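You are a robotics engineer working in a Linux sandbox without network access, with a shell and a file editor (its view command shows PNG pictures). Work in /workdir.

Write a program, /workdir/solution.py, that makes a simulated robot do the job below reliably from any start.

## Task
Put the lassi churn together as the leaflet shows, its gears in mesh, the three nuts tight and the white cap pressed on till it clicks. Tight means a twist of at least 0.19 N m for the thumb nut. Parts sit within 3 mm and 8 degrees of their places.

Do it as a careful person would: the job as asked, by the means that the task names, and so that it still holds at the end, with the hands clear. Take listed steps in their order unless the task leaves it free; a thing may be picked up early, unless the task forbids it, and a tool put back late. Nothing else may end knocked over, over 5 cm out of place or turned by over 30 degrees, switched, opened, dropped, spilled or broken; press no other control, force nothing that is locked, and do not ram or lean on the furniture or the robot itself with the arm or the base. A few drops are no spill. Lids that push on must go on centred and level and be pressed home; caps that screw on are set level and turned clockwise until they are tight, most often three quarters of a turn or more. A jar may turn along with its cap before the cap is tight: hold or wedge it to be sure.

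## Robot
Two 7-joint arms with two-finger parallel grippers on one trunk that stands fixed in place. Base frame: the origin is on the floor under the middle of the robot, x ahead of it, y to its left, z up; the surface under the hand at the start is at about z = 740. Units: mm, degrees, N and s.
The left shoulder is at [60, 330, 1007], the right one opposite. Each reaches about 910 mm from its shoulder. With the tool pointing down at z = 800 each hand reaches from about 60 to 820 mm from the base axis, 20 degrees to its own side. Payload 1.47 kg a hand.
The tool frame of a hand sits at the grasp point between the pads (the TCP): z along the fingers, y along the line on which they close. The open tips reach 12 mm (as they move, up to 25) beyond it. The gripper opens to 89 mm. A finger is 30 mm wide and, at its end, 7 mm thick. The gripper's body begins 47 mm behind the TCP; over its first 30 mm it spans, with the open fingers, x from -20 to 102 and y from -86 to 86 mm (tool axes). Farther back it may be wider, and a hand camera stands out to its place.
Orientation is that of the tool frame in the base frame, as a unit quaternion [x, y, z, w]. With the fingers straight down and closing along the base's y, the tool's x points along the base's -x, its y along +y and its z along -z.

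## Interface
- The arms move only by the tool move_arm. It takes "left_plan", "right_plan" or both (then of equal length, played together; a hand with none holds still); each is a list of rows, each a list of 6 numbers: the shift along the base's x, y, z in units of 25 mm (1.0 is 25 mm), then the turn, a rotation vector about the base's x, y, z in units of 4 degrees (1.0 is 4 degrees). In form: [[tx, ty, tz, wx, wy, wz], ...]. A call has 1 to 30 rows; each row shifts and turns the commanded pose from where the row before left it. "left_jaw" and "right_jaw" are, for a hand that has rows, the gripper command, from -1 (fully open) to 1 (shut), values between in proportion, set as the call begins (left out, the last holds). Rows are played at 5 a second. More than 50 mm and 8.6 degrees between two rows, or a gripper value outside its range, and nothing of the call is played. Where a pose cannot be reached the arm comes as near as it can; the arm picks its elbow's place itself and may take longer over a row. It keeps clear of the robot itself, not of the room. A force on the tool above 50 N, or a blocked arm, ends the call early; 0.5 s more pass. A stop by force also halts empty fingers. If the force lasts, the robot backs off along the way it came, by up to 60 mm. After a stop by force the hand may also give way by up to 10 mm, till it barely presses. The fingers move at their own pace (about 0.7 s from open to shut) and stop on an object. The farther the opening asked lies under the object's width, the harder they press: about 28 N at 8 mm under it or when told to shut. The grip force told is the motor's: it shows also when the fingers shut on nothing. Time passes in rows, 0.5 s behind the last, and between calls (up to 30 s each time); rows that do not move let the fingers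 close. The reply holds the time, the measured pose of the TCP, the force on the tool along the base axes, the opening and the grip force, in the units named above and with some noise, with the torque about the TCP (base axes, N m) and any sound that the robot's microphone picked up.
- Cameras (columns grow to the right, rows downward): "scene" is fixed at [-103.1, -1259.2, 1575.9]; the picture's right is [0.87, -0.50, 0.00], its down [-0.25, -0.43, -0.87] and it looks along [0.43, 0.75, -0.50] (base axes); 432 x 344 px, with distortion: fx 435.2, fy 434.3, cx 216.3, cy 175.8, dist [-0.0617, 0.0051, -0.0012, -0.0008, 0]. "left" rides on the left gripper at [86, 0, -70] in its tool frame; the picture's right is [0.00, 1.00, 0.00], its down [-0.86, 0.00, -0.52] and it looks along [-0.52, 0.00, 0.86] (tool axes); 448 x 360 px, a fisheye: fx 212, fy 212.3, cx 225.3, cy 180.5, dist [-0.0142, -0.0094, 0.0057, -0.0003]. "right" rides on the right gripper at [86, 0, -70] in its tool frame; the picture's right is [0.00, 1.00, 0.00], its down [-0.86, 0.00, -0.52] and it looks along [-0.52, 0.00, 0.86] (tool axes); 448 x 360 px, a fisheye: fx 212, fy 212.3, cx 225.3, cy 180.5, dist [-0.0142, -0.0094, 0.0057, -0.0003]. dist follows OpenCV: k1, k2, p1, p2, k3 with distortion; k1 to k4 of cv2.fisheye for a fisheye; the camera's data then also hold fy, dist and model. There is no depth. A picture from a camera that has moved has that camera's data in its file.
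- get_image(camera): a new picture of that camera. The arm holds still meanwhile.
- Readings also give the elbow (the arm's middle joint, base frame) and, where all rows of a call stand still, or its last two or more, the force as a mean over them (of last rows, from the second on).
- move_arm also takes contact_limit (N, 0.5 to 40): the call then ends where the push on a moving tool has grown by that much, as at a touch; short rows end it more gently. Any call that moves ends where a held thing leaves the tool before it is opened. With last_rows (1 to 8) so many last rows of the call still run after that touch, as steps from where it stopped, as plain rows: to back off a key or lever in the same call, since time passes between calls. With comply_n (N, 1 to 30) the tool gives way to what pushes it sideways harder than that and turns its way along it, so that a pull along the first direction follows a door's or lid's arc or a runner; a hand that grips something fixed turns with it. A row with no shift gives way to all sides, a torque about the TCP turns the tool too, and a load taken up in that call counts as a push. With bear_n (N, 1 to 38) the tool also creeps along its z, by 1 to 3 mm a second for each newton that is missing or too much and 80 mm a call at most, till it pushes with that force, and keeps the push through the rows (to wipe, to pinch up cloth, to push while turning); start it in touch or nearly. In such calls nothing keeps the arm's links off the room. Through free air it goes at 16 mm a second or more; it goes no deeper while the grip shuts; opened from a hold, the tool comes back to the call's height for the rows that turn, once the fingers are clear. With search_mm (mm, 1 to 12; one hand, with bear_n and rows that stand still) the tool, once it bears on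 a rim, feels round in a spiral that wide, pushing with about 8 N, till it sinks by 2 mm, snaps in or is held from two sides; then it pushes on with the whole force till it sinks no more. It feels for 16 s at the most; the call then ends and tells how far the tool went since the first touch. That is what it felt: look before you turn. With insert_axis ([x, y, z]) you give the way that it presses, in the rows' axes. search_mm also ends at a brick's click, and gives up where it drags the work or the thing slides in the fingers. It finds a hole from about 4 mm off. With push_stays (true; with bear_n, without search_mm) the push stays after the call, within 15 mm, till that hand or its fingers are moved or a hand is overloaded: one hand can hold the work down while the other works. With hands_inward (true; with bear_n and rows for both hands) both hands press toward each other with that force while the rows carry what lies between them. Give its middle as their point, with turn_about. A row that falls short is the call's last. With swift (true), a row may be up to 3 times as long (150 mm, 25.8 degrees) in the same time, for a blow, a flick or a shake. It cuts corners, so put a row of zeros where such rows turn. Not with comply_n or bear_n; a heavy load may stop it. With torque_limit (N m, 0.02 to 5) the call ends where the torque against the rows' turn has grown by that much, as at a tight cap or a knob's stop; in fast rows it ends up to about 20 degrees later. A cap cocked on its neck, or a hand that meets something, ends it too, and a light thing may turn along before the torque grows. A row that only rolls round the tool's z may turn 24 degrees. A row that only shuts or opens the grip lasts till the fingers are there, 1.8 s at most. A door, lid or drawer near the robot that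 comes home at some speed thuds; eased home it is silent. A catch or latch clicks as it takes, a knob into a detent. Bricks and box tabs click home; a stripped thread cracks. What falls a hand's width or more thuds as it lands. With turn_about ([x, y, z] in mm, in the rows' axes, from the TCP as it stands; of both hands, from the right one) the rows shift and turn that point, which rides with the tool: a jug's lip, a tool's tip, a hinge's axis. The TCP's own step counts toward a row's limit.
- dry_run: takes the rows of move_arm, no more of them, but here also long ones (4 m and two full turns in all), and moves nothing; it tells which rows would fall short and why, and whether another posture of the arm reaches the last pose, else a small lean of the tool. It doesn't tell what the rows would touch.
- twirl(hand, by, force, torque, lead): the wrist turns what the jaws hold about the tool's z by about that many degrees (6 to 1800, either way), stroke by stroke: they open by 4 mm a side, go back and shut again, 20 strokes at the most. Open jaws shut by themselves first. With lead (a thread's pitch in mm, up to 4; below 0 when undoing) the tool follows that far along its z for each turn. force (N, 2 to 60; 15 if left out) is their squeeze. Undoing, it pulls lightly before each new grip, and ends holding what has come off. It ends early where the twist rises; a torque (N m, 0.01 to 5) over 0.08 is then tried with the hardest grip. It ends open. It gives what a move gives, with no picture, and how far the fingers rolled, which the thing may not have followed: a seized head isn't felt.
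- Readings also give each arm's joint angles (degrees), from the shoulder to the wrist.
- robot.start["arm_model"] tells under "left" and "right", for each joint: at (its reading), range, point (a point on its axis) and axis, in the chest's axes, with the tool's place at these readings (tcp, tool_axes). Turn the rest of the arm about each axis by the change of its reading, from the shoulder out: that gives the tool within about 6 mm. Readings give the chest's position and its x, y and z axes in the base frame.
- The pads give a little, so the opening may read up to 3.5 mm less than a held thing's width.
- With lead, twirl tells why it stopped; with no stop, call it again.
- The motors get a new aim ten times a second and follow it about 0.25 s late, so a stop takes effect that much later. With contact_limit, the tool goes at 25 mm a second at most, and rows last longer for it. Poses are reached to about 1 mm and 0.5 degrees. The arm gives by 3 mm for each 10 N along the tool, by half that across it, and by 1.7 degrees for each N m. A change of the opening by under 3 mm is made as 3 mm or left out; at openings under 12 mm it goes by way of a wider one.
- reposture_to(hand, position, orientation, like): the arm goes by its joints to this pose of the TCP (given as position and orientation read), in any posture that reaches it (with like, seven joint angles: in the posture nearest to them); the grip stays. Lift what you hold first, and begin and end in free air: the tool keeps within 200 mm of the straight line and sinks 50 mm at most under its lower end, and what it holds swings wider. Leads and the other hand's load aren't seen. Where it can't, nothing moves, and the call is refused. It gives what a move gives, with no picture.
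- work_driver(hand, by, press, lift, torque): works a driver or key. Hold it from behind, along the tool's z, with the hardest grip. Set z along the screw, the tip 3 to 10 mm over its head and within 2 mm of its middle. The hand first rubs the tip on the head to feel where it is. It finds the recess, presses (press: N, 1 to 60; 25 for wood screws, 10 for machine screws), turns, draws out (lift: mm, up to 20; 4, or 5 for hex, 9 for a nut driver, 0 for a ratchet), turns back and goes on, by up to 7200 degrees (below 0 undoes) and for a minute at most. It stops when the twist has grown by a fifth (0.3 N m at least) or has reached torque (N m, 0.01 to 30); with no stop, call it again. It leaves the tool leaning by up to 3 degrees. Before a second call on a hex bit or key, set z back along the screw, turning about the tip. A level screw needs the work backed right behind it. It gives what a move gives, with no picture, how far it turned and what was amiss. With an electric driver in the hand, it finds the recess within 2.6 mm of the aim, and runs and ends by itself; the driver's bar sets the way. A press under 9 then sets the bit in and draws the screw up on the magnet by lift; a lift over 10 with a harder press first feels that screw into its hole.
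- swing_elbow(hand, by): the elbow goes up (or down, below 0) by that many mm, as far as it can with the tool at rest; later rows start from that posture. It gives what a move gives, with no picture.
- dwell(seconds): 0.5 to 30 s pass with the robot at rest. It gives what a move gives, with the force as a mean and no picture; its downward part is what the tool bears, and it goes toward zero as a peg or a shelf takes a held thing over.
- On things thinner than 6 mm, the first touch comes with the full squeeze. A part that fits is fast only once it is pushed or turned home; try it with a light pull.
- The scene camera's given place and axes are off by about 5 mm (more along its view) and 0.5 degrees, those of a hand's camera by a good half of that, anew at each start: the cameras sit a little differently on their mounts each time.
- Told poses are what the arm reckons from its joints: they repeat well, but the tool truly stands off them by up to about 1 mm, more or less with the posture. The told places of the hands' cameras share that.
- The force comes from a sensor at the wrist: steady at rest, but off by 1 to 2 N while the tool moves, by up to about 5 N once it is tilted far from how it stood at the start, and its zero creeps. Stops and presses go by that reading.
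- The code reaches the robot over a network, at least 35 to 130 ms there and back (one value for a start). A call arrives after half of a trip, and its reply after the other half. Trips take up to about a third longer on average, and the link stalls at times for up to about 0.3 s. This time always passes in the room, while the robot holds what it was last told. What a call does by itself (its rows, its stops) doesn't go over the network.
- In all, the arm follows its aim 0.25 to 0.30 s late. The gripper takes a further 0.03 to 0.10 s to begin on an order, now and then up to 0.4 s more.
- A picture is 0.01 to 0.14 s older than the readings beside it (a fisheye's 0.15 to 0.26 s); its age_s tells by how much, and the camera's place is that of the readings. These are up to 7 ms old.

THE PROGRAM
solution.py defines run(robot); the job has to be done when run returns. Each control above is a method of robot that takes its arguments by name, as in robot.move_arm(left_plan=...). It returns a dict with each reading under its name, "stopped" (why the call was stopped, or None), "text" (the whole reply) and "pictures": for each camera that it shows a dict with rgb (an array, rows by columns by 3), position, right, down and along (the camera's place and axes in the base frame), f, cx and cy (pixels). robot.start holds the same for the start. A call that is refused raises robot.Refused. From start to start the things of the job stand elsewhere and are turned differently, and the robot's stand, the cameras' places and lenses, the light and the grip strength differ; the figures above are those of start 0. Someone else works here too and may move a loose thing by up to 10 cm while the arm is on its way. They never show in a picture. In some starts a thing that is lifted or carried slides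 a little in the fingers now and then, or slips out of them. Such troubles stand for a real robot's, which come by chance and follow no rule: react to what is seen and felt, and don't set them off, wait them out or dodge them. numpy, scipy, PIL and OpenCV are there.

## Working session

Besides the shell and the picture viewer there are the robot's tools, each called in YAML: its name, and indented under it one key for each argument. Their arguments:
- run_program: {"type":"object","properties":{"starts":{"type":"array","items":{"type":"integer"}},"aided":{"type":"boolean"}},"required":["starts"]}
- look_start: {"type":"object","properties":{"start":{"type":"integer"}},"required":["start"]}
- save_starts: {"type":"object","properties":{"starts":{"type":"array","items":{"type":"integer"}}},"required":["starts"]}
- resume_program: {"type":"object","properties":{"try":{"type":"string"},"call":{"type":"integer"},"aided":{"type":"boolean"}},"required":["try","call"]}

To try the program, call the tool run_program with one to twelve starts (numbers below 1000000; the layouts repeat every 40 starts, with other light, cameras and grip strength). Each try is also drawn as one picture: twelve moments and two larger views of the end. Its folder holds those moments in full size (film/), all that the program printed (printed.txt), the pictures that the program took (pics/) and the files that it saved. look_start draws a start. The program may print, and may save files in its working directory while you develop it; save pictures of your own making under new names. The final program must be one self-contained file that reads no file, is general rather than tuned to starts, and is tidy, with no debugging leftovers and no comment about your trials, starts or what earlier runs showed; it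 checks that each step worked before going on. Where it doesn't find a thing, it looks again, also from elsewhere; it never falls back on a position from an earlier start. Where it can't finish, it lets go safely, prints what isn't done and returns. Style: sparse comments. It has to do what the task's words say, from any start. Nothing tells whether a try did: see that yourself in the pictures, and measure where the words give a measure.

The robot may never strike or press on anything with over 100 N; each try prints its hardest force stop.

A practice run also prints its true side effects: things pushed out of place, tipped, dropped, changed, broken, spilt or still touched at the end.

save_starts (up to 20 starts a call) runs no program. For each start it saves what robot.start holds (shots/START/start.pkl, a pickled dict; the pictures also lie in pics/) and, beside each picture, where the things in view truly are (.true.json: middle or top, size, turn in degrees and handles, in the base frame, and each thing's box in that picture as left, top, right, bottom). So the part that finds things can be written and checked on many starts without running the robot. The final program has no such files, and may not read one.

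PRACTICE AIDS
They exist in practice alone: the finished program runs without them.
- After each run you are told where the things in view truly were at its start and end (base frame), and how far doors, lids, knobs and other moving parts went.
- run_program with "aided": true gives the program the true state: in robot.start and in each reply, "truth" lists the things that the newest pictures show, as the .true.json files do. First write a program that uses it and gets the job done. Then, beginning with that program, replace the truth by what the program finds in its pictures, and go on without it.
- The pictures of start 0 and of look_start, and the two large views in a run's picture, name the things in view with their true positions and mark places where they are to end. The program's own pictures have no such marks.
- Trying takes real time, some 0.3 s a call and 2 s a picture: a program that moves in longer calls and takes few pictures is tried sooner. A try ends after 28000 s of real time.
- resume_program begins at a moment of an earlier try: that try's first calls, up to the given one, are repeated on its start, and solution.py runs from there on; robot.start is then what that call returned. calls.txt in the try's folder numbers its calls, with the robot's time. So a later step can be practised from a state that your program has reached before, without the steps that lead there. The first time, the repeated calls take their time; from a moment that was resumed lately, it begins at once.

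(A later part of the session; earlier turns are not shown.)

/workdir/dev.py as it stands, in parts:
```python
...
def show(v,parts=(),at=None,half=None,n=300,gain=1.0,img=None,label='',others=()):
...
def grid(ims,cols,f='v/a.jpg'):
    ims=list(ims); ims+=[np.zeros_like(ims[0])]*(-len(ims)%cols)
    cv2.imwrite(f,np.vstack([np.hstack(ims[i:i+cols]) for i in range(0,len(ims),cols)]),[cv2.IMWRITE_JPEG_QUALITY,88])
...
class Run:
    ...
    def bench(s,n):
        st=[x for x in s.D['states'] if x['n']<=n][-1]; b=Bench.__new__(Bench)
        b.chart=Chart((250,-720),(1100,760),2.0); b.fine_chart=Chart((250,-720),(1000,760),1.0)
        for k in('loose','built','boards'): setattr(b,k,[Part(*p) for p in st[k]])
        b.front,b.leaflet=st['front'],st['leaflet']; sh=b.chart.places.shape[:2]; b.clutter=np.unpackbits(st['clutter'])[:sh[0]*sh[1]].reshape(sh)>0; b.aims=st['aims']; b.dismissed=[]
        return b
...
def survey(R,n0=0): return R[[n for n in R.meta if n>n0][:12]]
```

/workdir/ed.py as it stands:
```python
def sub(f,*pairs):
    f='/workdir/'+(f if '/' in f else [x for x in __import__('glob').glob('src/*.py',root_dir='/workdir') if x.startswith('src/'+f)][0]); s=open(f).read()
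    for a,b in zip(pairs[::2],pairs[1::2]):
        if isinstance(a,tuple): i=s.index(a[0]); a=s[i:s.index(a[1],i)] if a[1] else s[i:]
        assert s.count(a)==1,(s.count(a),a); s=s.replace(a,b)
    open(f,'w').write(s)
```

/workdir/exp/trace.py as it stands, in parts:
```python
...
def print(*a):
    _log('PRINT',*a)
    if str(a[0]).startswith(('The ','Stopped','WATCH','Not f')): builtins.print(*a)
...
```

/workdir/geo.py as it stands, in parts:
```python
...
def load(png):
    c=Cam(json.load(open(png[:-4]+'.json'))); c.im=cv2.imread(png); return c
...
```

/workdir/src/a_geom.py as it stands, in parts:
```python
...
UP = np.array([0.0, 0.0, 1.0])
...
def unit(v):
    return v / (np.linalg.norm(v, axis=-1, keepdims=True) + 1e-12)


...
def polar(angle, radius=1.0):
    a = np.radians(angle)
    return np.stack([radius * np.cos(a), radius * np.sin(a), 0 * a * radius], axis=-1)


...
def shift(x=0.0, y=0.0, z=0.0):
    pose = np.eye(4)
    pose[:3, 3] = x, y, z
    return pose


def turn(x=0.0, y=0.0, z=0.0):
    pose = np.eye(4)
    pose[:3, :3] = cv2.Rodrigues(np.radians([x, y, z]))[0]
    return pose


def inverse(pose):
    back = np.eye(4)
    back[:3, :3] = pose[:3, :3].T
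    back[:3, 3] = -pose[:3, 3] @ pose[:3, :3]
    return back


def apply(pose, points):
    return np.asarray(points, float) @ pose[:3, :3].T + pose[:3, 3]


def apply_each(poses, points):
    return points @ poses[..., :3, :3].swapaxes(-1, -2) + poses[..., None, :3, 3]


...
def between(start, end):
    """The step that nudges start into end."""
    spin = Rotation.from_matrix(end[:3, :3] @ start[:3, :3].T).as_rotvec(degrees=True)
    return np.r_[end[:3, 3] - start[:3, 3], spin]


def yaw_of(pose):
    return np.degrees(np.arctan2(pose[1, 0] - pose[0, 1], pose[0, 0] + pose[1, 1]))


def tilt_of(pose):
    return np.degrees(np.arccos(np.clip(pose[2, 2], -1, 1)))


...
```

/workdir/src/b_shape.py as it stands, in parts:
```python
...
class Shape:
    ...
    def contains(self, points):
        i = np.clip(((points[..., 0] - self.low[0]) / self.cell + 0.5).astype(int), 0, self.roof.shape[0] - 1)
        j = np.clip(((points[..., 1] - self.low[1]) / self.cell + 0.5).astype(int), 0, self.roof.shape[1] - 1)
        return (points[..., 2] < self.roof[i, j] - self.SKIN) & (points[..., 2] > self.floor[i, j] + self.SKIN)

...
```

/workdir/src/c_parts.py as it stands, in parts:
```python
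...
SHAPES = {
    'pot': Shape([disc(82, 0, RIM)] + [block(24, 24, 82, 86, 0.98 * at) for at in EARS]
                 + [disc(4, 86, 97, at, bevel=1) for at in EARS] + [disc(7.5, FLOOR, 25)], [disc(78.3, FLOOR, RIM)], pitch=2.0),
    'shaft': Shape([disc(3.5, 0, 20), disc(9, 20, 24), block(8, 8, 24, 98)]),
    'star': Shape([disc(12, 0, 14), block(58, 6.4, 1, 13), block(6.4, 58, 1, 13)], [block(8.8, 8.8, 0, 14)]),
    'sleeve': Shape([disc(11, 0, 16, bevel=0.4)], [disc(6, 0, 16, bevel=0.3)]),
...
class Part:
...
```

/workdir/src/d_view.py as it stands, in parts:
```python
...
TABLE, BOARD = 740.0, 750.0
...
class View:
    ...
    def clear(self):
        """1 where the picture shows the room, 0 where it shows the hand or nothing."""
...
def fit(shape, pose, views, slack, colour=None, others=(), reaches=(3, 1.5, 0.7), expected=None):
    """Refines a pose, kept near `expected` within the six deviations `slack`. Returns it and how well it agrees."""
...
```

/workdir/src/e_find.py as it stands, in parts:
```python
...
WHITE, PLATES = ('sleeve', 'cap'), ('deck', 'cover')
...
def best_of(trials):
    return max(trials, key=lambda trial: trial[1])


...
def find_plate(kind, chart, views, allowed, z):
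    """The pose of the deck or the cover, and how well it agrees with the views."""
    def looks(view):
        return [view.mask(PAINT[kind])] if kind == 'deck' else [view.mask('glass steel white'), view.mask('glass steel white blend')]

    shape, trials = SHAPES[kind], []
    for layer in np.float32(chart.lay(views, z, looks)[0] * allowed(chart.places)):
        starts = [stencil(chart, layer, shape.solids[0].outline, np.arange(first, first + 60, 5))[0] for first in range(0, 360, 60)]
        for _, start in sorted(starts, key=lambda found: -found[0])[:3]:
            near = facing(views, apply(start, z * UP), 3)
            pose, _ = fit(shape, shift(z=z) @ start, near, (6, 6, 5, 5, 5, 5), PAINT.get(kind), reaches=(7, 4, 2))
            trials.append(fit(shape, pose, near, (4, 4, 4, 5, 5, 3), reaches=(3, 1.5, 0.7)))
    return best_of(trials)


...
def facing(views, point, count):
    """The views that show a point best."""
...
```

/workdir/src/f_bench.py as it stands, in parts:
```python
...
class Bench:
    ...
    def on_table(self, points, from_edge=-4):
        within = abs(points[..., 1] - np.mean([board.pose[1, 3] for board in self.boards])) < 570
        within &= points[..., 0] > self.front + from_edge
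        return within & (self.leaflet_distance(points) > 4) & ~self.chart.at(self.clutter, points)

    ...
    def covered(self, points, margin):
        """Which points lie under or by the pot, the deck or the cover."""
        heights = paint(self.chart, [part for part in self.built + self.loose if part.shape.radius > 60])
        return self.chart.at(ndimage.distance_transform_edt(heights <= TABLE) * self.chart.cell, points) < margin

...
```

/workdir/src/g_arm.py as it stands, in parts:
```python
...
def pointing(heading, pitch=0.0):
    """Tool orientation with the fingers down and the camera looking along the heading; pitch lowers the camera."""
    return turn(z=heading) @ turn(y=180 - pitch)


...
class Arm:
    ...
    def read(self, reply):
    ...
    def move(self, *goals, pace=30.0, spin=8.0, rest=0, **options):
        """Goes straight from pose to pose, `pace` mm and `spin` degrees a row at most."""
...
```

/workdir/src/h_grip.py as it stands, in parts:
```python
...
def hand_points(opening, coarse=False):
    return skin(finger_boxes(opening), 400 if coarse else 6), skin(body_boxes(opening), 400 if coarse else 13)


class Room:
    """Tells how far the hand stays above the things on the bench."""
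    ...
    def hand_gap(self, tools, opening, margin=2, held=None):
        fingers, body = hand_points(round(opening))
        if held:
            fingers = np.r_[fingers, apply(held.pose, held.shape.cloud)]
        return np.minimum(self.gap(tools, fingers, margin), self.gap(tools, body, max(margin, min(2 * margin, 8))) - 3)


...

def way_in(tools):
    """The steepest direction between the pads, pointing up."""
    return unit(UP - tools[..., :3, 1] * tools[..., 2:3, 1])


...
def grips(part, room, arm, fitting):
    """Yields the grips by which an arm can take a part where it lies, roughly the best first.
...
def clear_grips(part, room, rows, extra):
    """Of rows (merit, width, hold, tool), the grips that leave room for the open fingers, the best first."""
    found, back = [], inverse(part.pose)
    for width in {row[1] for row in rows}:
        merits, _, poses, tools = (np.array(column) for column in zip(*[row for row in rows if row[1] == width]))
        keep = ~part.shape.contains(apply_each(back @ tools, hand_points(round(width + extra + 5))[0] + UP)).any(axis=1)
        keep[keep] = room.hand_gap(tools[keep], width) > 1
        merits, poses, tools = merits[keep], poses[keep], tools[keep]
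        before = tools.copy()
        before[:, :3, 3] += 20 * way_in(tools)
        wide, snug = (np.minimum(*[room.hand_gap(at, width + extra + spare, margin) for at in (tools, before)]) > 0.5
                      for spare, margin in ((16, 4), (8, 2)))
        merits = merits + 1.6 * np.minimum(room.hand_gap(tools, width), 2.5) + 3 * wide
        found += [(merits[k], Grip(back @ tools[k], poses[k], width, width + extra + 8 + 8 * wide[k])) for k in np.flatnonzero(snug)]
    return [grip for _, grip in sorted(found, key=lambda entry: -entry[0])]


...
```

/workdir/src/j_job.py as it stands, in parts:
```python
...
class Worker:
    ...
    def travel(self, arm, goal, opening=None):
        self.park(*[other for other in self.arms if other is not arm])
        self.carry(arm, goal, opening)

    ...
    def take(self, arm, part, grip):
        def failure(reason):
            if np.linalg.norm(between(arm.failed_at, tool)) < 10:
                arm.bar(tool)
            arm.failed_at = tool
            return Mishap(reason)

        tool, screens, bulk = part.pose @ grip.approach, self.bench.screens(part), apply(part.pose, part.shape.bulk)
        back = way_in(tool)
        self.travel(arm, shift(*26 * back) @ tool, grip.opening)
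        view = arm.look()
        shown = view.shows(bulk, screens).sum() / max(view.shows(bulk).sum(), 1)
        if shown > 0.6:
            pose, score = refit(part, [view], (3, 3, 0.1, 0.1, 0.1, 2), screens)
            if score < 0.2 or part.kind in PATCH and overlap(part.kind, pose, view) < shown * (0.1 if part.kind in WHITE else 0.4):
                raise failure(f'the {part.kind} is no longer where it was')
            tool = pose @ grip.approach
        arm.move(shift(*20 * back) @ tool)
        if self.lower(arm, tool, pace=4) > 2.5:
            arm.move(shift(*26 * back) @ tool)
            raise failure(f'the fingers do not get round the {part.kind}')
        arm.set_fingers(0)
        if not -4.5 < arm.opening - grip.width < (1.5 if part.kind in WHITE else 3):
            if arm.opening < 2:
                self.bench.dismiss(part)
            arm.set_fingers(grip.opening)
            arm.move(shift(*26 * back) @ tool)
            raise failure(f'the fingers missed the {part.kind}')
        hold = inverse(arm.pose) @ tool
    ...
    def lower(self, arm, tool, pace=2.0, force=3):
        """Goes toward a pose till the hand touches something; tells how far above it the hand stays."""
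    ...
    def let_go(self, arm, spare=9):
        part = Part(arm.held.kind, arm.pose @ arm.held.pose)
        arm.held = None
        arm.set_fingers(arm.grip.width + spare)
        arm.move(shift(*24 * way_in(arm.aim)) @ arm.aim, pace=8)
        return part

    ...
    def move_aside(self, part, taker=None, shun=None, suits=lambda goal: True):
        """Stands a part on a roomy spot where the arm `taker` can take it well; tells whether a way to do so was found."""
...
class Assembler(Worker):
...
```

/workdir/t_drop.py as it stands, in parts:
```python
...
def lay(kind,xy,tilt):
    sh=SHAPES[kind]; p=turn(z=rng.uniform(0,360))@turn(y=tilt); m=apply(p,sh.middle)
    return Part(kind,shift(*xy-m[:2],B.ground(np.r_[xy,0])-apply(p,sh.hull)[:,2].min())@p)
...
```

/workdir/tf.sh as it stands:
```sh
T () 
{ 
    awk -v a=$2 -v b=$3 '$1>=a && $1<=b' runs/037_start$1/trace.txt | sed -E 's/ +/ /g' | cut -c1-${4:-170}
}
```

```bash
cd /workdir && cat > t_tmp.py <<'E'
from ed import sub
sub('e_',
"""            trials.append(fit(shape, pose, near, (4, 4, 4, 5, 5, 3), reaches=(3, 1.5, 0.7)))
    return best_of(trials)
""",
"""            trials.append(fit(shape, pose, near, PLATE_SLACK))
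    pose, score = best_of(trials)
    return rocked(shape, pose, score, facing(views, pose[:3, 3], 3))


def rocked(shape, pose, score, views):
    \"\"\"Betters the fit of a plate by starting anew from poses shifted and tilted a little.\"\"\"
    pivot, ways = shift(*shape.middle), polar(np.arange(0, 360, 60))
    moves = [shift(*7 * way) for way in (*ways, UP, -UP)] + [pivot @ turn(*9 * way) @ inverse(pivot) for way in ways]
    for _ in range(3):
        better, agreement = best_of(fit(shape, pose @ move, views, PLATE_SLACK) for move in moves)
        if agreement < score + 0.01:
            break
        pose, score = better, agreement
    return pose, score
""",
"""GREY = """, """PLATE_SLACK = 4, 4, 4, 5, 5, 3
GREY = """)
sub('f_',
"""                pose, score = find_plate(kind, self.chart, views, lambda p: self.on_table(p) & ~self.covered(p, 4), z)
""",
"""                pose, score = find_plate(kind, self.chart, views, lambda p: self.holds_plate(p) & ~self.covered(p, 4), z)
""",
"""find_plate(part.kind, chart, views, self.on_table, z)""",
"""find_plate(part.kind, chart, views, self.holds_plate, z)""",
"""    def in_pot(self, points, grow=0):""",
"""    def holds_plate(self, points):
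        \"\"\"Where the deck or the cover may be; they can stick out over the table's edge.\"\"\"
        return self.on_table(points, -35)

    def in_pot(self, points, grow=0):""")
E
python t_tmp.py; cat > t_plate.py <<'E'
from dev import *
import re
def p(b): return f"{b[0][:3,3].round()} y{yaw_of(b[0]):.0f} t{tilt_of(b[0]):.0f} s{b[1]:.2f}"
half=int(sys.argv[1])
for d in sorted(glob.glob('runs/03[157]_start*'))[half::2]:
    try: R=Run(d); V=survey(R); B=R.bench(41)
    except Exception as e: print(d,'no pics'); continue
    L=open(d+'/trace.txt').read()
    loose=B.loose; B.loose=[x for x in loose if x.kind not in PLATES]; out=[]
    for kind,z in ('deck',BOARD+12),('cover',BOARD+6):
        b=find_plate(kind,B.chart,V,lambda q:B.holds_plate(q)&~B.covered(q,4),z); B.loose.append(Part(kind,b[0]))
        m=re.search(r'take \w+ %s .*\n.*refit => %s'%(kind,kind),L)
        old=[x for x in loose if x.kind==kind]
        out.append(f"{kind} s{b[1]:.2f} t{tilt_of(b[0]):.0f} moved {np.linalg.norm(between(b[0],old[0].pose)).round(1) if old else None}")
    f=find_plate('cover',B.chart,V,lambda q:B.holds_plate(q)&~B.covered(q,30),BOARD+6)
    print(d[5:],' | '.join(out),'| false',p(f),flush=True)
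E
export OMP_NUM_THREADS=1 OPENBLAS_NUM_THREADS=1; timeout 550 python t_plate.py 0 > /tmp/o0 2>&1 & timeout 550 python t_plate.py 1 > /tmp/o1 2>&1; wait; cat /tmp/o0 /tmp/o1
```

```text
031_start176 deck s0.67 t0 moved 0.0 | cover s0.52 t13 moved 0.0 | false [ 319. -494.  757.] y-156 t5 s0.09
031_start180 deck s0.61 t1 moved 0.0 | cover s0.47 t12 moved 0.0 | false [ 463. -398.  757.] y86 t16 s0.10
031_start183 deck s0.69 t0 moved 0.0 | cover s0.45 t17 moved 0.0 | false [ 377. -188.  764.] y67 t4 s0.16
031_start188 deck s0.61 t0 moved 0.0 | cover s0.52 t1 moved 0.0 | false [ 366. -566.  754.] y-30 t6 s0.09
031_start190 deck s0.70 t0 moved 0.0 | cover s0.48 t2 moved 0.0 | false [ 252. -177.  730.] y-153 t12 s0.16
035_start178 deck s0.61 t0 moved 0.0 | cover s0.54 t0 moved 0.0 | false [477. -75. 757.] y-31 t7 s0.17
035_start185 deck s0.66 t0 moved 0.0 | cover s0.53 t1 moved 0.0 | false [475. 297. 754.] y-43 t8 s0.11
035_start194 deck s0.65 t0 moved 0.0 | cover s0.54 t0 moved 0.0 | false [ 423. -131.  739.] y79 t6 s0.23
035_start199 deck s0.55 t0 moved 0.0 | cover s0.46 t1 moved 0.0 | false [ 374. -187.  745.] y-157 t6 s0.20
035_start205 deck s0.61 t0 moved 0.0 | cover s0.41 t14 moved 0.0 | false [370. 508. 758.] y-162 t2 s0.09
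037_start200 deck s0.65 t0 moved 0.0 | cover s0.48 t3 moved 0.0 | false [ 325. -202.  751.] y-37 t10 s0.18
037_start204 deck s0.61 t0 moved 0.0 | cover s0.43 t9 moved 0.0 | false [481. 325. 760.] y-32 t11 s0.12
037_start210 deck s0.64 t0 moved 0.0 | cover s0.54 t1 moved 0.0 | false [ 378. -183.  765.] y80 t5 s0.15
037_start215 deck s0.66 t0 moved 0.0 | cover s0.53 t1 moved 0.0 | false [366. 241. 741.] y-155 t24 s0.17
037_start233 deck s0.64 t0 moved 0.0 | cover s0.43 t9 moved None | false [ 371. -201.  763.] y56 t8 s0.21
031_start179 deck s0.67 t0 moved 0.0 | cover s0.45 t10 moved 2.3 | false [ 363. -416.  749.] y-37 t2 s0.12
031_start182 deck s0.63 t1 moved 0.0 | cover s0.46 t10 moved 0.0 | false [ 374. -386.  763.] y-152 t10 s0.07
031_start187 deck s0.69 t0 moved 0.0 | cover s0.48 t2 moved 0.0 | false [ 377. -185.  763.] y77 t3 s0.16
031_start189 deck s0.67 t0 moved 0.0 | cover s0.59 t1 moved 0.0 | false [ 402. -355.  736.] y-151 t13 s0.12
031_start191 deck s0.66 t0 moved 0.0 | cover s0.53 t10 moved 0.0 | false [ 328. -218.  753.] y-33 t8 s0.20
035_start184 deck s0.71 t0 moved 0.0 | cover s0.54 t9 moved 0.4 | false [ 379. -405.  766.] y-42 t12 s0.16
035_start186 deck s0.60 t1 moved 0.0 | cover s0.45 t1 moved 0.0 | false [424. 553. 756.] y-160 t4 s0.09
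035_start196 deck s0.68 t0 moved 0.0 | cover s0.47 t12 moved 0.0 | false [ 352. -353.  746.] y-157 t1 s0.18
035_start202 deck s0.63 t0 moved 0.0 | cover s0.52 t2 moved 0.0 | false [ 326. -306.  753.] y-38 t11 s0.20
035_start213 deck s0.69 t0 moved 0.0 | cover s0.12 t7 moved 907.9 | false [ 335. -295.  751.] y-30 t9 s0.20
037_start203 deck s0.56 t0 moved 0.0 | cover s0.50 t7 moved 0.0 | false [ 366. -418.  747.] y-35 t2 s0.10
037_start207 deck s0.62 t6 moved 0.0 | cover s0.50 t4 moved 0.0 | false [ 367. -212.  754.] y-10 t12 s0.22
037_start212 deck s0.66 t0 moved 0.0 | cover s0.46 t16 moved 0.0 | false [ 277. -223.  745.] y-164 t12 s0.25
037_start221 deck s0.69 t0 moved 0.0 | cover s0.52 t10 moved 0.1 | false [528. 368. 764.] y-30 t5 s0.13
037_start237 deck s0.73 t0 moved 0.0 | cover s0.60 t1 moved 0.0 | false [ 315. -441.  761.] y-156 t1 s0.08
```

```bash
cd /workdir && . ./tf.sh; T 237 770 900 165 | grep -v survey | head -48; echo; T 204 583 700 150 | grep -v survey | head -40
```

```text
 774 1287 recognise => crank [771, 774] [385.2 232.9 754.2] y22.7 t112.2 s1.25
 774 1287 locate => crank real 2880
 774 1287 take left crank [456.4 215.2 774.7] h-78 t10 skew -0 hold [68. 23.2 24.9] h-90 t105 w19 o35
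 779 1300 refit => crank [779] d[-0.3 -0.4 -0. -0. 0. 0.1] s0.55
 782 1303 lower => 12.5 at [455.4 214.5 787.1] h-78 t10 F[-0.2 -0.2 0.4]
 783 1304 PRINT crank: the fingers do not get round the crank
 791 1313 recognise => crank [787, 791] [385. 232.5 753.1] y22.8 t111.4 s1.31
 791 1313 locate => crank real 2914
 791 1313 take left crank [455.9 215.1 774.2] h-78 t10 skew 0 hold [68. 23.2 24.9] h-90 t105 w19 o35
 796 1326 refit => crank [796] d[ 0. -0.1 0. -0. -0. 0.2] s0.56
 799 1330 lower => 13.0 at [454.8 214.8 787.3] h-78 t10 F[-0.2 -0.1 0.6]
 800 1330 bar PRINT BAR left goal [456. 215.2 774.3] h-77 t10 pose [452.7 214.6 799.4] h-78 t10 joints [ 11. 5.2 7.9 143.4 -20.8 30.1 139. ] want [ 18.2 9.8 0. 142.9
 800 1330 PRINT crank: the fingers do not get round the crank
 808 1339 recognise => crank [804, 808] [385.1 232.7 753.4] y22.8 t111.7 s1.31
 808 1339 locate => crank real 2949
 808 1339 take left crank [455.9 217.3 772.9] h101 t20 skew -0 hold [68. 21.2 23.5] h90 t130 w19 o35
 815 1359 refit => crank [815] d[ 0.9 -1.1 0. 0. -0. -0.4] s0.57
 817 1362 lower => -0.1 at [456.6 215.9 772.9] h100 t19 F[-0.2 0.1 0.4]
 818 1364 take => w20.8 F[-0.1 0.2 0.5] grip 28.0
 820 1365 refit => HELD crank [820] d[ 1.5 -0.6 0. 0. -0. -1.7] s0.59
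 821 1366 set_down [560. 330. 759.9] y10.8 t90.0 tool [631.2 319.6 781.2] h101 t40
 825 1375 lower => 0.3 at [631.3 319.7 781.5] h101 t40 F[-0.1 0.4 0.5]
 835 1387 recognise => crank [832, 835] [561.3 331. 759.7] y9.9 t87.4 s1.36
 835 1387 locate => crank real 3011
 835 1387 take left crank [634.5 313.2 781. ] h101 t22 skew -0 hold [68. 21.2 32.5] h90 t65 w19 o35
 840 1400 refit => crank [840] d[ 0.3 0.9 0. -0. 0. -0.4] s0.60
 843 1404 lower => 3.5 at [634.8 313.4 784.6] h100 t22 F[-0.3 -0.4 0.7]
 844 1404 PRINT crank: the fingers do not get round the crank
 851 1412 recognise => crank [848, 851] [561.2 331.2 759.4] y9.9 t87.1 s1.32
 851 1412 locate => crank real 3043
 851 1412 take left crank [634.3 313.5 780.9] h101 t22 skew -0 hold [68. 21.2 32.5] h90 t65 w19 o35
 856 1424 refit => crank [856] d[-0.3 1.5 0.1 -0. 0. -0.4] s0.59
 859 1428 lower => 4.4 at [634.3 314.4 785.3] h100 t22 F[0.1 0. 0.5]
 860 1429 bar PRINT BAR left goal [633.9 314.5 780.9] h100 t22 pose [633.7 314.7 806.8] h100 t22 joints [ 24.5 38.5 -19.7 93.1 -9.7 58.7 -66.3] want [ 8.6 39.4 0. 93
 860 1429 PRINT crank: the fingers do not get round the crank
 867 1437 recognise => crank [864, 867] [561.1 330.9 759.7] y10.2 t87.2 s1.34
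 867 1437 locate => crank real 3075
 867 1437 take left crank [635. 307.6 777.8] h-80 t62 skew -0 hold [68. 17.2 37.8] h-90 t25 w19 o35
 874 1457 refit => crank [874] d[-1.2 2. 0. -0. -0. 0.2] s0.61
 876 1460 lower => 0.4 at [633.9 310.1 778.3] h-79 t62 F[ 0.2 -0.1 0. ]
 877 1462 take => w20.8 F[ 0. -0.2 0.3] grip 28.0
 879 1462 refit => HELD crank [879] d[ 0.9 -0.2 -0. -0. -0. 0.2] s0.61
 880 1464 set_down [560. 330. 749.8] y10.4 t0.0 tool [623.8 359.2 787.6] h-80 t25
 884 1473 lower => 0.3 at [623.9 358.9 787.9] h-80 t25 F[-0.2 0.1 0.1]
 894 1485 recognise => crank [891, 894] [558.2 330.5 750. ] y11.0 t6.9 s1.21
 894 1485 locate => crank real 3137
 894 1485 take left crank [564. 330.4 780.4] h-169 t12 skew -0 hold [ 2.2 -0. 30.9] h180 t5 w21 o37
 899 1498 refit => crank [899] d[ 1.2 0.4 0. 0. -0. -0.5] s0.56

 583 899 refit => HELD nut [583] d[-0. -0. -0. 0. -0. 0.] s0.50
 585 903 > move_arm {} heard: thud | stopped in row 9 (right hand): the held thing left the tool
 586 905 PRINT nut: the nut slipped out of the fingers
 595 915 recognise => nut [591, 595] [567.5 -58.9 740. ] y3.0 t0.0 s1.34
 595 915 locate => nut real 1361
 595 915 slide_pot (681.8059112187665, ([array([567.5, -58.9, 747. ])],))
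 605 941 refit => deck [602, 605] d[-1. 4.1 -0.3 0.1 0.1 0.1] s0.57
 605 941 take left deck [547.7 98.3 862.2] h-103 t10 skew -0 hold [-52.3 -26.8 32.2] h-15 t10 w30.6 o38.6
 610 949 refit => deck [610] d[ 0.2 0.2 -0.1 0.1 0. -0.1] s0.39
 612 952 lower => -0.2 at [547.8 99. 862.1] h-103 t10 F[-0.6 -0.2 -0.5]
 613 954 take => w30.7 F[-0.8 0.1 0.2] grip 28.4
 623 968 refit => deck [620, 623] d[-0.9 -1.2 -0.4 0.1 -0. -1.2] s0.55
 623 968 slide_pot => [556.3 110.8 740. ] y-88.7 t0.0
 633 987 recognise => nut [630, 633] [567.6 -59.4 740. ] y-0.9 t0.0 s1.30
 633 987 take right nut [567.7 -55.4 767.4] h89 t0 skew -0 hold [ 0. 4. 27.4] h90 t0 w24.5 o40.5
 637 995 refit => nut [637] d[ 0. 1.2 -0. 0. 0. -0. ] s0.60 ov0.93
 639 998 lower => -0.2 at [567.6 -54.3 767.2] h89 t0 F[-0.7 0.4 0.6]
 640 999 take => w24.4 F[-0.9 0.4 0.8] grip 28.0
 642 1000 refit => HELD nut [642] d[-0.2 0.1 -0. -0. -0. -0. ] s0.59
 643 1002 set_down [ 544. -204. 749.9] y-0.9 t0.0 tool [ 544.1 -200. 777.3] h89 t0
 645 1006 lower => -0.0 at [ 543.7 -200.4 777.3] h89 t0 F[-0.4 0.5 0.4]
 647 1009 slide_pot (708.5307162536857, ())
 656 1024 refit => deck [653, 656] d[-0.1 -0. -0.3 0.1 0. -0. ] s0.57
 666 1046 refit => deck [663, 666] d[ 1.2 -1.8 0.8 -0. -0.1 0. ] s0.60
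 666 1046 PRINT nut: the pot cannot be slid along
 666 1046 slide_pot (708.1258899874247, ())
 675 1064 refit => deck [672, 675] d[-0.9 1.8 -0.2 0.1 0. 0.1] s0.58
 675 1064 take left deck [519. 160.2 861.1] h166 t20 skew 0 hold [-50.3 -36.5 31.1] h-105 t20 w30.6 o38.6
 680 1074 refit => deck [680] d[ 2.9 -2.5 0.2 -0. -0.1 -0.1] s0.48
 682 1077 lower => -0.8 at [521.8 157.7 860.4] h166 t20 F[-0.7 0.7 -1.1]
 683 1079 take => w30.0 F[-1.4 3.1 -0.9] grip 28.5
 693 1093 refit => deck [690, 693] d[ 4.8 0.2 -0.2 -0.1 -0.1 3.7] s0.54
 693 1093 slide_pot => [562.7 65.4 740. ] y-84.9 t0.0
```

```bash
cd /workdir && cat > t_tmp.py <<'E'
from ed import sub
sub('e_',
"""    for layer in np.float32(chart.lay(views, z, looks)[0] * allowed(chart.places)):
""",
"""    layers = np.float32(chart.lay(views, z, looks)[0][:, None] * allowed(chart.places))
    for layer in layers.reshape(-1, *layers.shape[2:]):
""")
sub('f_',
"""    def holds_plate(self, points):
        \"\"\"Where the deck or the cover may be; they can stick out over the table's edge.\"\"\"
        return self.on_table(points, -35)
""",
"""    def plate_grounds(self, points):
        \"\"\"Where the deck or the cover may be, if it is wholly on the table and if it sticks out over the edge.\"\"\"
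        return np.array([self.on_table(points), self.on_table(points, -35)])
""","self.holds_plate(p)","self.plate_grounds(p)","self.holds_plate, z","self.plate_grounds, z")
E
python t_tmp.py; sed -i 's/holds_plate/plate_grounds/g' t_plate.py; head -20 t_drop.py; grep -n "def contains" -A12 src/b_shape.py
export OMP_NUM_THREADS=1 OPENBLAS_NUM_THREADS=1; timeout 550 python t_plate.py 0 > /tmp/o0 2>&1 & timeout 550 python t_plate.py 1 > /tmp/o1 2>&1; wait; cat /tmp/o0 /tmp/o1 | sed -E 's/false \[.*\] y\S+ t\S+/false/' 
```

```text
from dev import *
class Rb:
    start=pickle.load(open('shots/7/start.pkl','rb')); Refused=ValueError
R=Run('21:47'); J=Assembler(Rb()); J.bench=B=R.bench(80); B.loose=[p for p in B.loose if p.kind!='shaft']
rng=np.random.default_rng(int(sys.argv[1])); done=[]
J.pick_up=lambda arm,part,grip:done.append((arm,part,grip)); J.set_down=lambda arm,goal:done.append(goal)
def lay(kind,xy,tilt):
    sh=SHAPES[kind]; p=turn(z=rng.uniform(0,360))@turn(y=tilt); m=apply(p,sh.middle)
    return Part(kind,shift(*xy-m[:2],B.ground(np.r_[xy,0])-apply(p,sh.hull)[:,2].min())@p)
c=B.pot.middle[:2]
for kind,tilt,where in [('shaft',94,'board'),('star',0,'pot'),('sleeve',0,'pot'),('sleeve',90,'pot'),('shaft',94,'pot')]:
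    out=[]
    for k in range(6):
        for _ in range(500):
            part=lay(kind,c+rng.uniform(-70,70,2) if where=='pot' else rng.uniform([560,-200],[680,-130]),tilt); r=np.linalg.norm(apply(part.pose,part.shape.cloud)[:,:2]-c,axis=1)
            if where!='pot' and not B.covered(apply(part.pose,part.shape.cloud),3).any() or where=='pot' and r.max()<78 and r.min()>8: break
        B.loose.append(part); done.clear(); t0=time.time(); o=f"r{apart(part.middle,c):.0f}"
        if where!='pot' and any(plan_fitting(part,Room(B,[part]),a,J.seats('shaft'),20,0) for a in J.arms): o+=' direct'
        elif J.move_aside(part,J.right):
            a,_,g=done[0]; o+=f" {a.side[0]} w{g.width} sk{between(part.pose@g.hold,part.pose@g.approach)[5]:.0f} t{180-tilt_of(part.pose@g.approach):.0f} >{tilt_of(done[1]):.0f}"
86:    def contains(self, points):
87-        i = np.clip(((points[..., 0] - self.low[0]) / self.cell + 0.5).astype(int), 0, self.roof.shape[0] - 1)
88-        j = np.clip(((points[..., 1] - self.low[1]) / self.cell + 0.5).astype(int), 0, self.roof.shape[1] - 1)
89-        return (points[..., 2] < self.roof[i, j] - self.SKIN) & (points[..., 2] > self.floor[i, j] + self.SKIN)
90-
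91-    def _sample_edges(self):
92-        rows = []
93-        for prism, sense in [(s, 1) for s in self.solids] + [(b, -1) for b in self.bores]:
94-            rim, along = prism.rim(self.pitch)
95-            out = sense * along[:, ::-1] * [1, -1]
96-            for z, up in (prism.z0, -1), (prism.z1, 1):
97-                around = [self.contains(lifted(rim + side * out, z + rise)) for side in (-0.7, 0.7) for rise in (-0.6, 0.6)]
98-                real = np.sum(around, axis=0) % 2 == 1
031_start176 deck s0.67 t0 moved 0.0 | cover s0.52 t13 moved 0.0 | false s0.20
031_start180 deck s0.61 t1 moved 0.0 | cover s0.47 t12 moved 0.0 | false s0.21
031_start183 deck s0.69 t0 moved 0.0 | cover s0.45 t17 moved 0.0 | false s0.23
031_start188 deck s0.61 t0 moved 0.0 | cover s0.52 t1 moved 0.0 | false s0.20
031_start190 deck s0.70 t0 moved 0.0 | cover s0.48 t2 moved 0.0 | false s0.20
035_start178 deck s0.61 t0 moved 0.0 | cover s0.54 t0 moved 0.0 | false s0.23
035_start185 deck s0.66 t0 moved 0.0 | cover s0.53 t1 moved 0.0 | false s0.24
035_start194 deck s0.65 t0 moved 0.0 | cover s0.54 t0 moved 0.0 | false s0.20
035_start199 deck s0.55 t0 moved 0.0 | cover s0.46 t1 moved 0.0 | false s0.22
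035_start205 deck s0.61 t0 moved 0.0 | cover s0.41 t14 moved 0.0 | false s0.19
037_start200 deck s0.65 t0 moved 0.0 | cover s0.48 t3 moved 0.0 | false s0.18
037_start204 deck s0.61 t0 moved 0.0 | cover s0.43 t9 moved 0.0 | false s0.20
037_start210 deck s0.64 t0 moved 0.0 | cover s0.54 t1 moved 0.0 | false s0.21
037_start215 deck s0.66 t0 moved 0.0 | cover s0.53 t1 moved 0.0 | false s0.25
037_start233 deck s0.64 t0 moved 0.0 | cover s0.43 t9 moved None | false s0.21
031_start179 deck s0.67 t0 moved 0.0 | cover s0.45 t10 moved 2.3 | false s0.18
031_start182 deck s0.63 t1 moved 0.0 | cover s0.46 t10 moved 0.0 | false s0.17
031_start187 deck s0.69 t0 moved 0.0 | cover s0.48 t2 moved 0.0 | false s0.21
031_start189 deck s0.67 t0 moved 0.0 | cover s0.59 t1 moved 0.0 | false s0.22
031_start191 deck s0.66 t0 moved 0.0 | cover s0.53 t10 moved 0.0 | false s0.20
035_start184 deck s0.71 t0 moved 0.0 | cover s0.54 t9 moved 0.4 | false s0.18
035_start186 deck s0.60 t1 moved 0.0 | cover s0.45 t1 moved 0.0 | false s0.19
035_start196 deck s0.68 t0 moved 0.0 | cover s0.47 t12 moved 0.0 | false s0.22
035_start202 deck s0.63 t0 moved 0.0 | cover s0.52 t2 moved 0.0 | false s0.20
035_start213 deck s0.69 t0 moved 0.0 | cover s0.48 t10 moved 0.0 | false s0.26
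037_start203 deck s0.56 t0 moved 0.0 | cover s0.50 t7 moved 0.0 | false s0.22
037_start207 deck s0.62 t6 moved 0.0 | cover s0.50 t4 moved 0.0 | false s0.22
037_start212 deck s0.66 t0 moved 0.0 | cover s0.46 t16 moved 0.0 | false s0.25
037_start221 deck s0.69 t0 moved 0.0 | cover s0.52 t10 moved 0.1 | false s0.17
037_start237 deck s0.73 t0 moved 0.0 | cover s0.60 t1 moved 0.0 | false s0.25
```

```bash
cd /workdir; cat > t_sweep.py <<'E'
from dev import *
class Rb:
    start=pickle.load(open('shots/37/start.pkl','rb')); Refused=ValueError
J=Assembler(Rb())
def swept(part,grip):
    tool=part.pose@grip.approach; f=hand_points(round(grip.opening))[0]
    return [int(part.shape.contains(apply(inverse(part.pose)@shift(*l*way_in(tool))@tool,f)).sum()) for l in range(0,21,2)]
for d in sorted(glob.glob('runs/03[157]_start*')):
    L=open(d+'/trace.txt').read()
    if 'take left crank' not in L and 'take right crank' not in L: continue
    R=Run(d)
    for n,kind,pose,vs,held in R.fits:
        if kind=='crank' and not held and len(vs)==2 and pose[2,3]<800 and (tilt_of(pose)>30 or d[-1] in '05'):
            J.bench=B=R.bench(n); B.loose=[p for p in B.loose if p.kind!='crank']; part=Part('crank',pose); B.loose.append(part)
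            t=time.time(); fitting=tilt_of(pose)<30
            G=list(itertools.islice(grips(part,Room(B,[part]),J.left,fitting),60))
            if G: g=G[0]; print(d[5:],n,f't{tilt_of(pose):.0f}',len(G),'w',g.width,g.hold[:3,3].round(1),f'p{180-tilt_of(g.hold):.0f}',swept(part,g),f'{time.time()-t:.1f}s')
            else: print(d[5:],n,'none')
E
python t_sweep.py; cat > t_tmp.py <<'E'
from ed import sub
sub('h_',
"""        keep = ~part.shape.contains(apply_each(back @ tools, hand_points(round(width + extra + 5))[0] + UP)).any(axis=1)
        keep[keep] = room.hand_gap(tools[keep], width) > 1
        merits, poses, tools = merits[keep], poses[keep], tools[keep]
        before = tools.copy()
        before[:, :3, 3] += 20 * way_in(tools)
        wide, snug = (np.minimum(*[room.hand_gap(at, width + extra + spare, margin) for at in (tools, before)]) > 0.5
""",
"""        fingers, keep = hand_points(round(width + extra + 5))[0] + UP, np.ones(len(tools), bool)
        for way in range(0, 20, 4) if part.kind == 'crank' else [0]:  # its bar may lie in the fingers' way down
            keep[keep] = ~part.shape.contains(apply_each(back @ withdrawn(tools[keep], way), fingers)).any(axis=1)
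        keep[keep] = room.hand_gap(tools[keep], width) > 1
        merits, poses, tools = merits[keep], poses[keep], tools[keep]
        wide, snug = (np.minimum(*[room.hand_gap(at, width + extra + spare, margin) for at in (tools, withdrawn(tools, 20))]) > 0.5
""",
"""def way_in(tools):
    \"\"\"The steepest direction between the pads, pointing up.\"\"\"
    return unit(UP - tools[..., :3, 1] * tools[..., 2:3, 1])
""",
"""def withdrawn(tools, way):
    \"\"\"Tool poses drawn back along the steepest line between the pads.\"\"\"
    tools = tools.copy()
    tools[..., :3, 3] += way * unit(UP - tools[..., :3, 1] * tools[..., 2:3, 1])
    return tools
""")
sub('j_',
"""        back = way_in(tool)
        self.travel(arm, shift(*26 * back) @ tool, grip.opening)
""","""        self.travel(arm, withdrawn(tool, 26), grip.opening)
""",
"""        arm.move(shift(*20 * back) @ tool)
        if self.lower(arm, tool, pace=4) > 2.5:
            arm.move(shift(*26 * back) @ tool)
""","""        arm.move(withdrawn(tool, 20))
        if self.lower(arm, tool, pace=4) > 2.5:
            arm.move(withdrawn(tool, 26))
""",
"""            arm.move(shift(*26 * back) @ tool)
            raise failure(f'the fingers missed""","""            arm.move(withdrawn(tool, 26))
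            raise failure(f'the fingers missed""",
"""        arm.move(shift(*24 * way_in(arm.aim)) @ arm.aim, pace=8)""","""        arm.move(withdrawn(arm.aim, 24), pace=8)""")
E
python t_tmp.py; grep -n way_in src/*.py exp/trace.py; sed -i 's/shift(\*l\*way_in(tool))@tool/withdrawn(tool,l)/' t_sweep.py; echo AFTER; python t_sweep.py
```

```text
031_start180 786 t6 60 w 21 [-0.  0. 29.] p0 [0, 0, 0, 0, 0, 0, 0, 0, 0, 0, 0] 0.2s
031_start190 770 t6 60 w 21 [-0.   0.  29.5] p0 [0, 0, 0, 0, 0, 0, 0, 0, 0, 0, 0] 0.2s
035_start184 807 t87 60 w 19 [68.  21.2 32.5] p65 [3, 0, 0, 0, 0, 0, 0, 0, 0, 0, 0] 1.0s
035_start185 48 t6 32 w 21 [ 0.  -0.  29.5] p0 [0, 0, 0, 0, 0, 0, 0, 0, 0, 0, 0] 0.2s
035_start185 838 t6 9 w 21 [-4.   0.  28.6] p10 [0, 0, 0, 0, 0, 0, 0, 0, 0, 0, 0] 0.1s
035_start205 908 t20 3 w 21 [-2.2  0.  31.4] p5 [0, 0, 0, 0, 0, 0, 0, 0, 0, 0, 0] 0.1s
035_start213 773 t82 60 w 19 [62.3 21.4 37.4] p65 [0, 0, 0, 0, 0, 0, 0, 0, 0, 0, 0] 0.9s
037_start200 859 t6 7 w 21 [-0.  0. 30.] p0 [0, 0, 0, 0, 0, 0, 0, 0, 0, 0, 0] 0.1s
037_start200 890 none
037_start210 57 t6 60 w 21 [-0.  0. 29.] p0 [0, 0, 0, 0, 0, 0, 0, 0, 0, 0, 0] 0.2s
037_start210 870 t6 60 w 21 [-0.   0.  28.5] p0 [0, 0, 0, 0, 0, 0, 0, 0, 0, 0, 0] 0.2s
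037_start215 796 t5 58 w 21 [-0.  0. 30.] p0 [0, 0, 0, 0, 0, 0, 0, 0, 0, 0, 0] 0.2s
037_start237 774 t112 60 w 19 [68.  23.2 24.9] p105 [0, 0, 0, 0, 0, 0, 0, 0, 0, 0, 0] 0.9s
037_start237 791 t111 60 w 19 [68.  23.2 24.9] p105 [0, 0, 0, 0, 0, 0, 0, 0, 0, 0, 0] 0.9s
037_start237 808 t112 60 w 19 [68.  23.2 24.9] p105 [0, 0, 0, 0, 0, 0, 0, 0, 0, 0, 0] 0.9s
037_start237 835 t87 60 w 19 [68.  21.2 32.5] p65 [3, 0, 0, 0, 0, 0, 0, 0, 0, 0, 0] 0.9s
037_start237 851 t87 60 w 19 [68.  21.2 32.5] p65 [3, 0, 0, 0, 0, 0, 0, 0, 0, 0, 0] 0.9s
037_start237 867 t87 60 w 19 [68.  21.2 32.5] p65 [3, 0, 0, 0, 0, 0, 0, 0, 0, 0, 0] 0.9s
AFTER
031_start180 786 t6 60 w 21 [-0.  0. 29.] p0 [0, 0, 0, 0, 0, 0, 0, 0, 0, 0, 0] 0.2s
031_start190 770 t6 60 w 21 [-0.   0.  29.5] p0 [0, 0, 0, 0, 0, 0, 0, 0, 0, 0, 0] 0.2s
035_start184 807 t87 60 w 19 [68.  21.2 32.5] p65 [3, 0, 0, 0, 0, 0, 0, 0, 0, 0, 0] 1.0s
035_start185 48 t6 32 w 21 [ 0.  -0.  29.5] p0 [0, 0, 0, 0, 0, 0, 0, 0, 0, 0, 0] 0.2s
035_start185 838 t6 9 w 21 [-4.   0.  28.6] p10 [0, 0, 0, 0, 0, 0, 0, 0, 0, 0, 0] 0.1s
035_start205 908 t20 3 w 21 [-2.2  0.  31.4] p5 [0, 0, 0, 0, 0, 0, 0, 0, 0, 0, 0] 0.1s
035_start213 773 t82 60 w 19 [62.3 21.4 37.4] p65 [0, 0, 0, 0, 0, 0, 0, 0, 0, 0, 0] 0.9s
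037_start200 859 t6 7 w 21 [-0.  0. 30.] p0 [0, 0, 0, 0, 0, 0, 0, 0, 0, 0, 0] 0.1s
037_start200 890 none
037_start210 57 t6 60 w 21 [-0.  0. 29.] p0 [0, 0, 0, 0, 0, 0, 0, 0, 0, 0, 0] 0.2s
037_start210 870 t6 60 w 21 [-0.   0.  28.5] p0 [0, 0, 0, 0, 0, 0, 0, 0, 0, 0, 0] 0.2s
037_start215 796 t5 58 w 21 [-0.  0. 30.] p0 [0, 0, 0, 0, 0, 0, 0, 0, 0, 0, 0] 0.2s
037_start237 774 t112 60 w 19 [68.  23.2 24.9] p105 [0, 0, 0, 0, 0, 0, 0, 0, 0, 0, 0] 1.0s
037_start237 791 t111 60 w 19 [68.  23.2 24.9] p105 [0, 0, 0, 0, 0, 0, 0, 0, 0, 0, 0] 1.0s
037_start237 808 t112 60 w 19 [68.  23.2 24.9] p105 [0, 0, 0, 0, 0, 0, 0, 0, 0, 0, 0] 1.0s
037_start237 835 t87 60 w 19 [68.  21.2 32.5] p65 [3, 0, 0, 0, 0, 0, 0, 0, 0, 0, 0] 1.1s
037_start237 851 t87 60 w 19 [68.  21.2 32.5] p65 [3, 0, 0, 0, 0, 0, 0, 0, 0, 0, 0] 1.1s
037_start237 867 t87 60 w 19 [68.  21.2 32.5] p65 [3, 0, 0, 0, 0, 0, 0, 0, 0, 0, 0] 1.1s
```

```bash
cd /workdir && cat > t_tmp.py <<'E'
from dev import *
R=Run('37:237')
ims=[]
for k,kind,pose,vs,held in R.fits:
    if kind=='crank' and k in (774,779,840):
        for v in R[vs]:
            ims+=[show(v,at=apply(pose,[40,0,15]),half=60,n=330,gain=1.3,label=v.n),show(v,[Part('crank',pose)],at=apply(pose,[40,0,15]),half=60,n=330,gain=1.3)]
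grid(ims,4)
p=[f for f in R.fits if f[0]==779 and f[1]=='crank'][0][2]; print(p)
tool=shift(455.4,214.5,787.1)@pointing(-78,-10)
for pitch in 10,-10:
    tool=shift(455.4,214.5,787.1)@pointing(-78,pitch); f=apply(inverse(p)@tool,hand_points(35)[0]); c=SHAPES['crank'].cloud
    d=np.linalg.norm(f[:,None]-c[None],axis=2); i,j=np.unravel_index(d.argmin(),d.shape); print(pitch,d.min(),hand_points(35)[0][i],c[j], (inverse(p)@tool)[:3,3])
E
python t_tmp.py
```

```text
[[  0.97  -0.03   0.24 384.97]
 [  0.21  -0.4   -0.89 232.44]
 [  0.13   0.92  -0.38 754.21]
 [  0.     0.     0.     1.  ]]
10 6.893135155617129 [10.   17.5  24.34] [76.64  4.4  25.  ] [68.82 34.84 20.36]
-10 3.8399830286430845 [ 15.   -17.5   24.34] [48.38  6.75 12.  ] [68.82 34.84 20.36]
```

View /workdir/v/a.jpg

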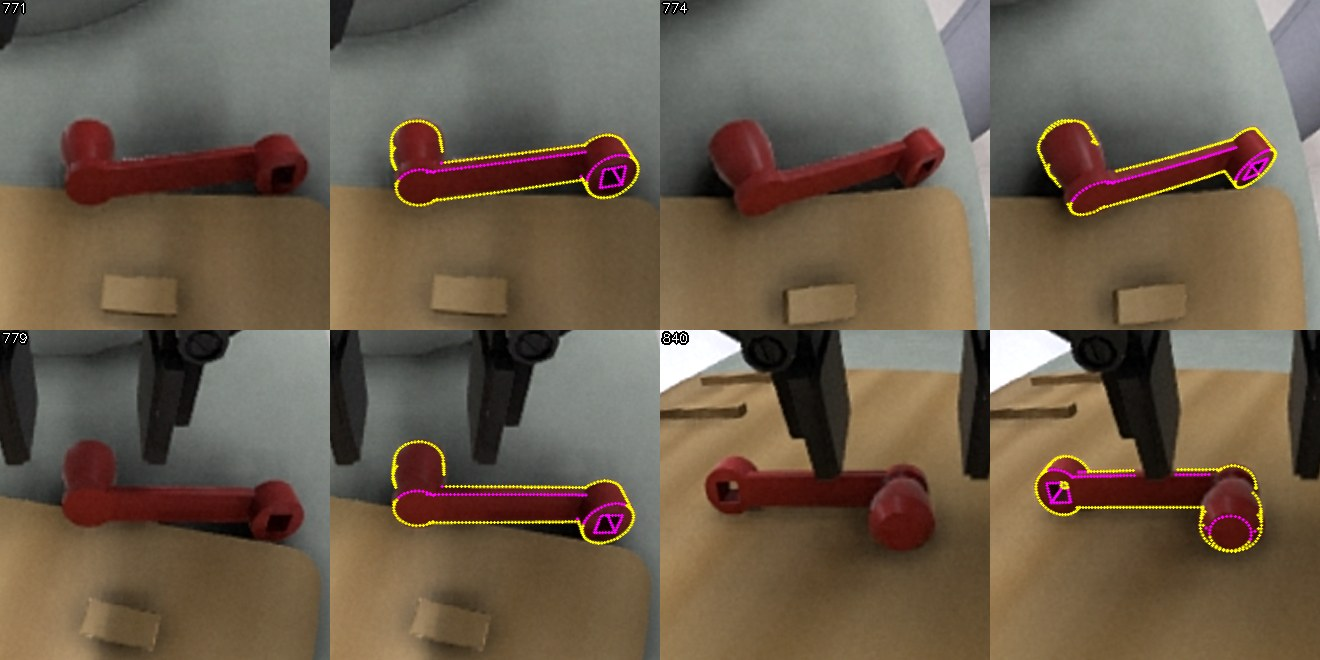

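```bash
cd /workdir && cat > t_tmp.py <<'E'
from ed import sub
sub('h_',
"""        for way in range(0, 20, 4) if part.kind == 'crank' else [0]:  # its bar may lie in the fingers' way down
            keep[keep] = ~part.shape.contains(apply_each(back @ withdrawn(tools[keep], way), fingers)).any(axis=1)
""",
"""        for way, breadth in sweep:
            points = apply_each(back @ withdrawn(tools[keep], way), fingers * [breadth, 1, 1])
            keep[keep] = ~part.shape.contains(points).any(axis=1)
""",
"""    found, back = [], inverse(part.pose)
""",
"""    found, back, sweep = [], inverse(part.pose), [(0, 1.0)]
    if part.kind == 'crank':  # the fingers' edges pass close by its bar
        sweep += [(way, 1.2) for way in range(0, 20, 3)]
""")
E
python t_tmp.py; python t_sweep.py; cat > t_tmp2.py <<'E'
from dev import *
class Rb:
    start=pickle.load(open('shots/37/start.pkl','rb')); Refused=ValueError
J=Assembler(Rb()); done=[]
J.pick_up=lambda arm,part,grip:done.append((arm,part,grip)); J.set_down=lambda arm,goal:done.append(goal)
for run,ns in ('37:237',(774,835)),('35:184',(807,)),('35:213',(773,)):
  R=Run(run)
  for n,kind,pose,vs,held in R.fits:
    if kind=='crank' and n in ns:
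        J.bench=B=R.bench(n); B.loose=[p for p in B.loose if p.kind!='crank']; part=Part('crank',pose); B.loose.append(part); done.clear()
        ok=J.move_aside(part,J.right); g=done[0][2]; print(run,n,ok,done[0][0].side,g.hold[:3,3],f'p{180-tilt_of(g.hold):.0f} tool t{180-tilt_of(pose@g.hold):.0f} -> t{tilt_of(done[1]):.0f}')
E
python t_tmp2.py
```

```text
031_start180 786 t6 60 w 21 [-0.  0. 29.] p0 [0, 0, 0, 0, 0, 0, 0, 0, 0, 0, 0] 0.2s
031_start190 770 t6 60 w 21 [-0.   0.  29.5] p0 [0, 0, 0, 0, 0, 0, 0, 0, 0, 0, 0] 0.2s
035_start184 807 t87 60 w 19 [68.  21.5 28.2] p65 [3, 3, 0, 0, 0, 0, 0, 0, 0, 0, 0] 1.0s
035_start185 48 t6 32 w 21 [ 0.  -0.  29.5] p0 [0, 0, 0, 0, 0, 0, 0, 0, 0, 0, 0] 0.2s
035_start185 838 t6 9 w 21 [-4.   0.  28.6] p10 [0, 0, 0, 0, 0, 0, 0, 0, 0, 0, 0] 0.1s
035_start205 908 t20 3 w 21 [-2.2  0.  31.4] p5 [0, 0, 0, 0, 0, 0, 0, 0, 0, 0, 0] 0.1s
035_start213 773 t82 60 w 19 [62.4 20.9 39.1] p70 [0, 0, 0, 0, 0, 0, 0, 0, 0, 0, 0] 0.9s
037_start200 859 t6 7 w 21 [-0.  0. 30.] p0 [0, 0, 0, 0, 0, 0, 0, 0, 0, 0, 0] 0.1s
037_start200 890 none
037_start210 57 t6 60 w 21 [-0.  0. 29.] p0 [0, 0, 0, 0, 0, 0, 0, 0, 0, 0, 0] 0.2s
037_start210 870 t6 60 w 21 [-0.   0.  28.5] p0 [0, 0, 0, 0, 0, 0, 0, 0, 0, 0, 0] 0.2s
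037_start215 796 t5 58 w 21 [-0.  0. 30.] p0 [0, 0, 0, 0, 0, 0, 0, 0, 0, 0, 0] 0.2s
037_start237 774 t112 60 w 19 [68.  21.5 27.7] p110 [0, 0, 0, 0, 0, 0, 0, 0, 0, 0, 0] 0.9s
037_start237 791 t111 60 w 19 [68.  22.9 27.2] p110 [0, 0, 0, 0, 0, 0, 0, 0, 0, 0, 0] 1.0s
037_start237 808 t112 60 w 19 [68.  22.6 30.5] p110 [0, 0, 0, 0, 0, 0, 0, 0, 0, 0, 0] 0.9s
037_start237 835 t87 60 w 19 [68.  17.2 37.8] p25 [0, 0, 0, 0, 0, 0, 0, 0, 0, 0, 0] 1.0s
037_start237 851 t87 60 w 19 [68.  17.8 39.1] p25 [0, 0, 0, 0, 0, 0, 0, 0, 0, 0, 0] 1.0s
037_start237 867 t87 60 w 19 [68.  17.2 37.8] p25 [0, 0, 0, 0, 0, 0, 0, 0, 0, 0, 0] 1.0s
37:237 774 True left [68.   21.53 27.68] p110 tool t8 -> t90
37:237 835 True left [68.   17.15 37.76] p25 tool t62 -> t0
35:184 807 True left [68.   21.51 28.2 ] p65 tool t22 -> t2
35:213 773 True left [62.4  20.91 39.14] p70 tool t17 -> t8
```

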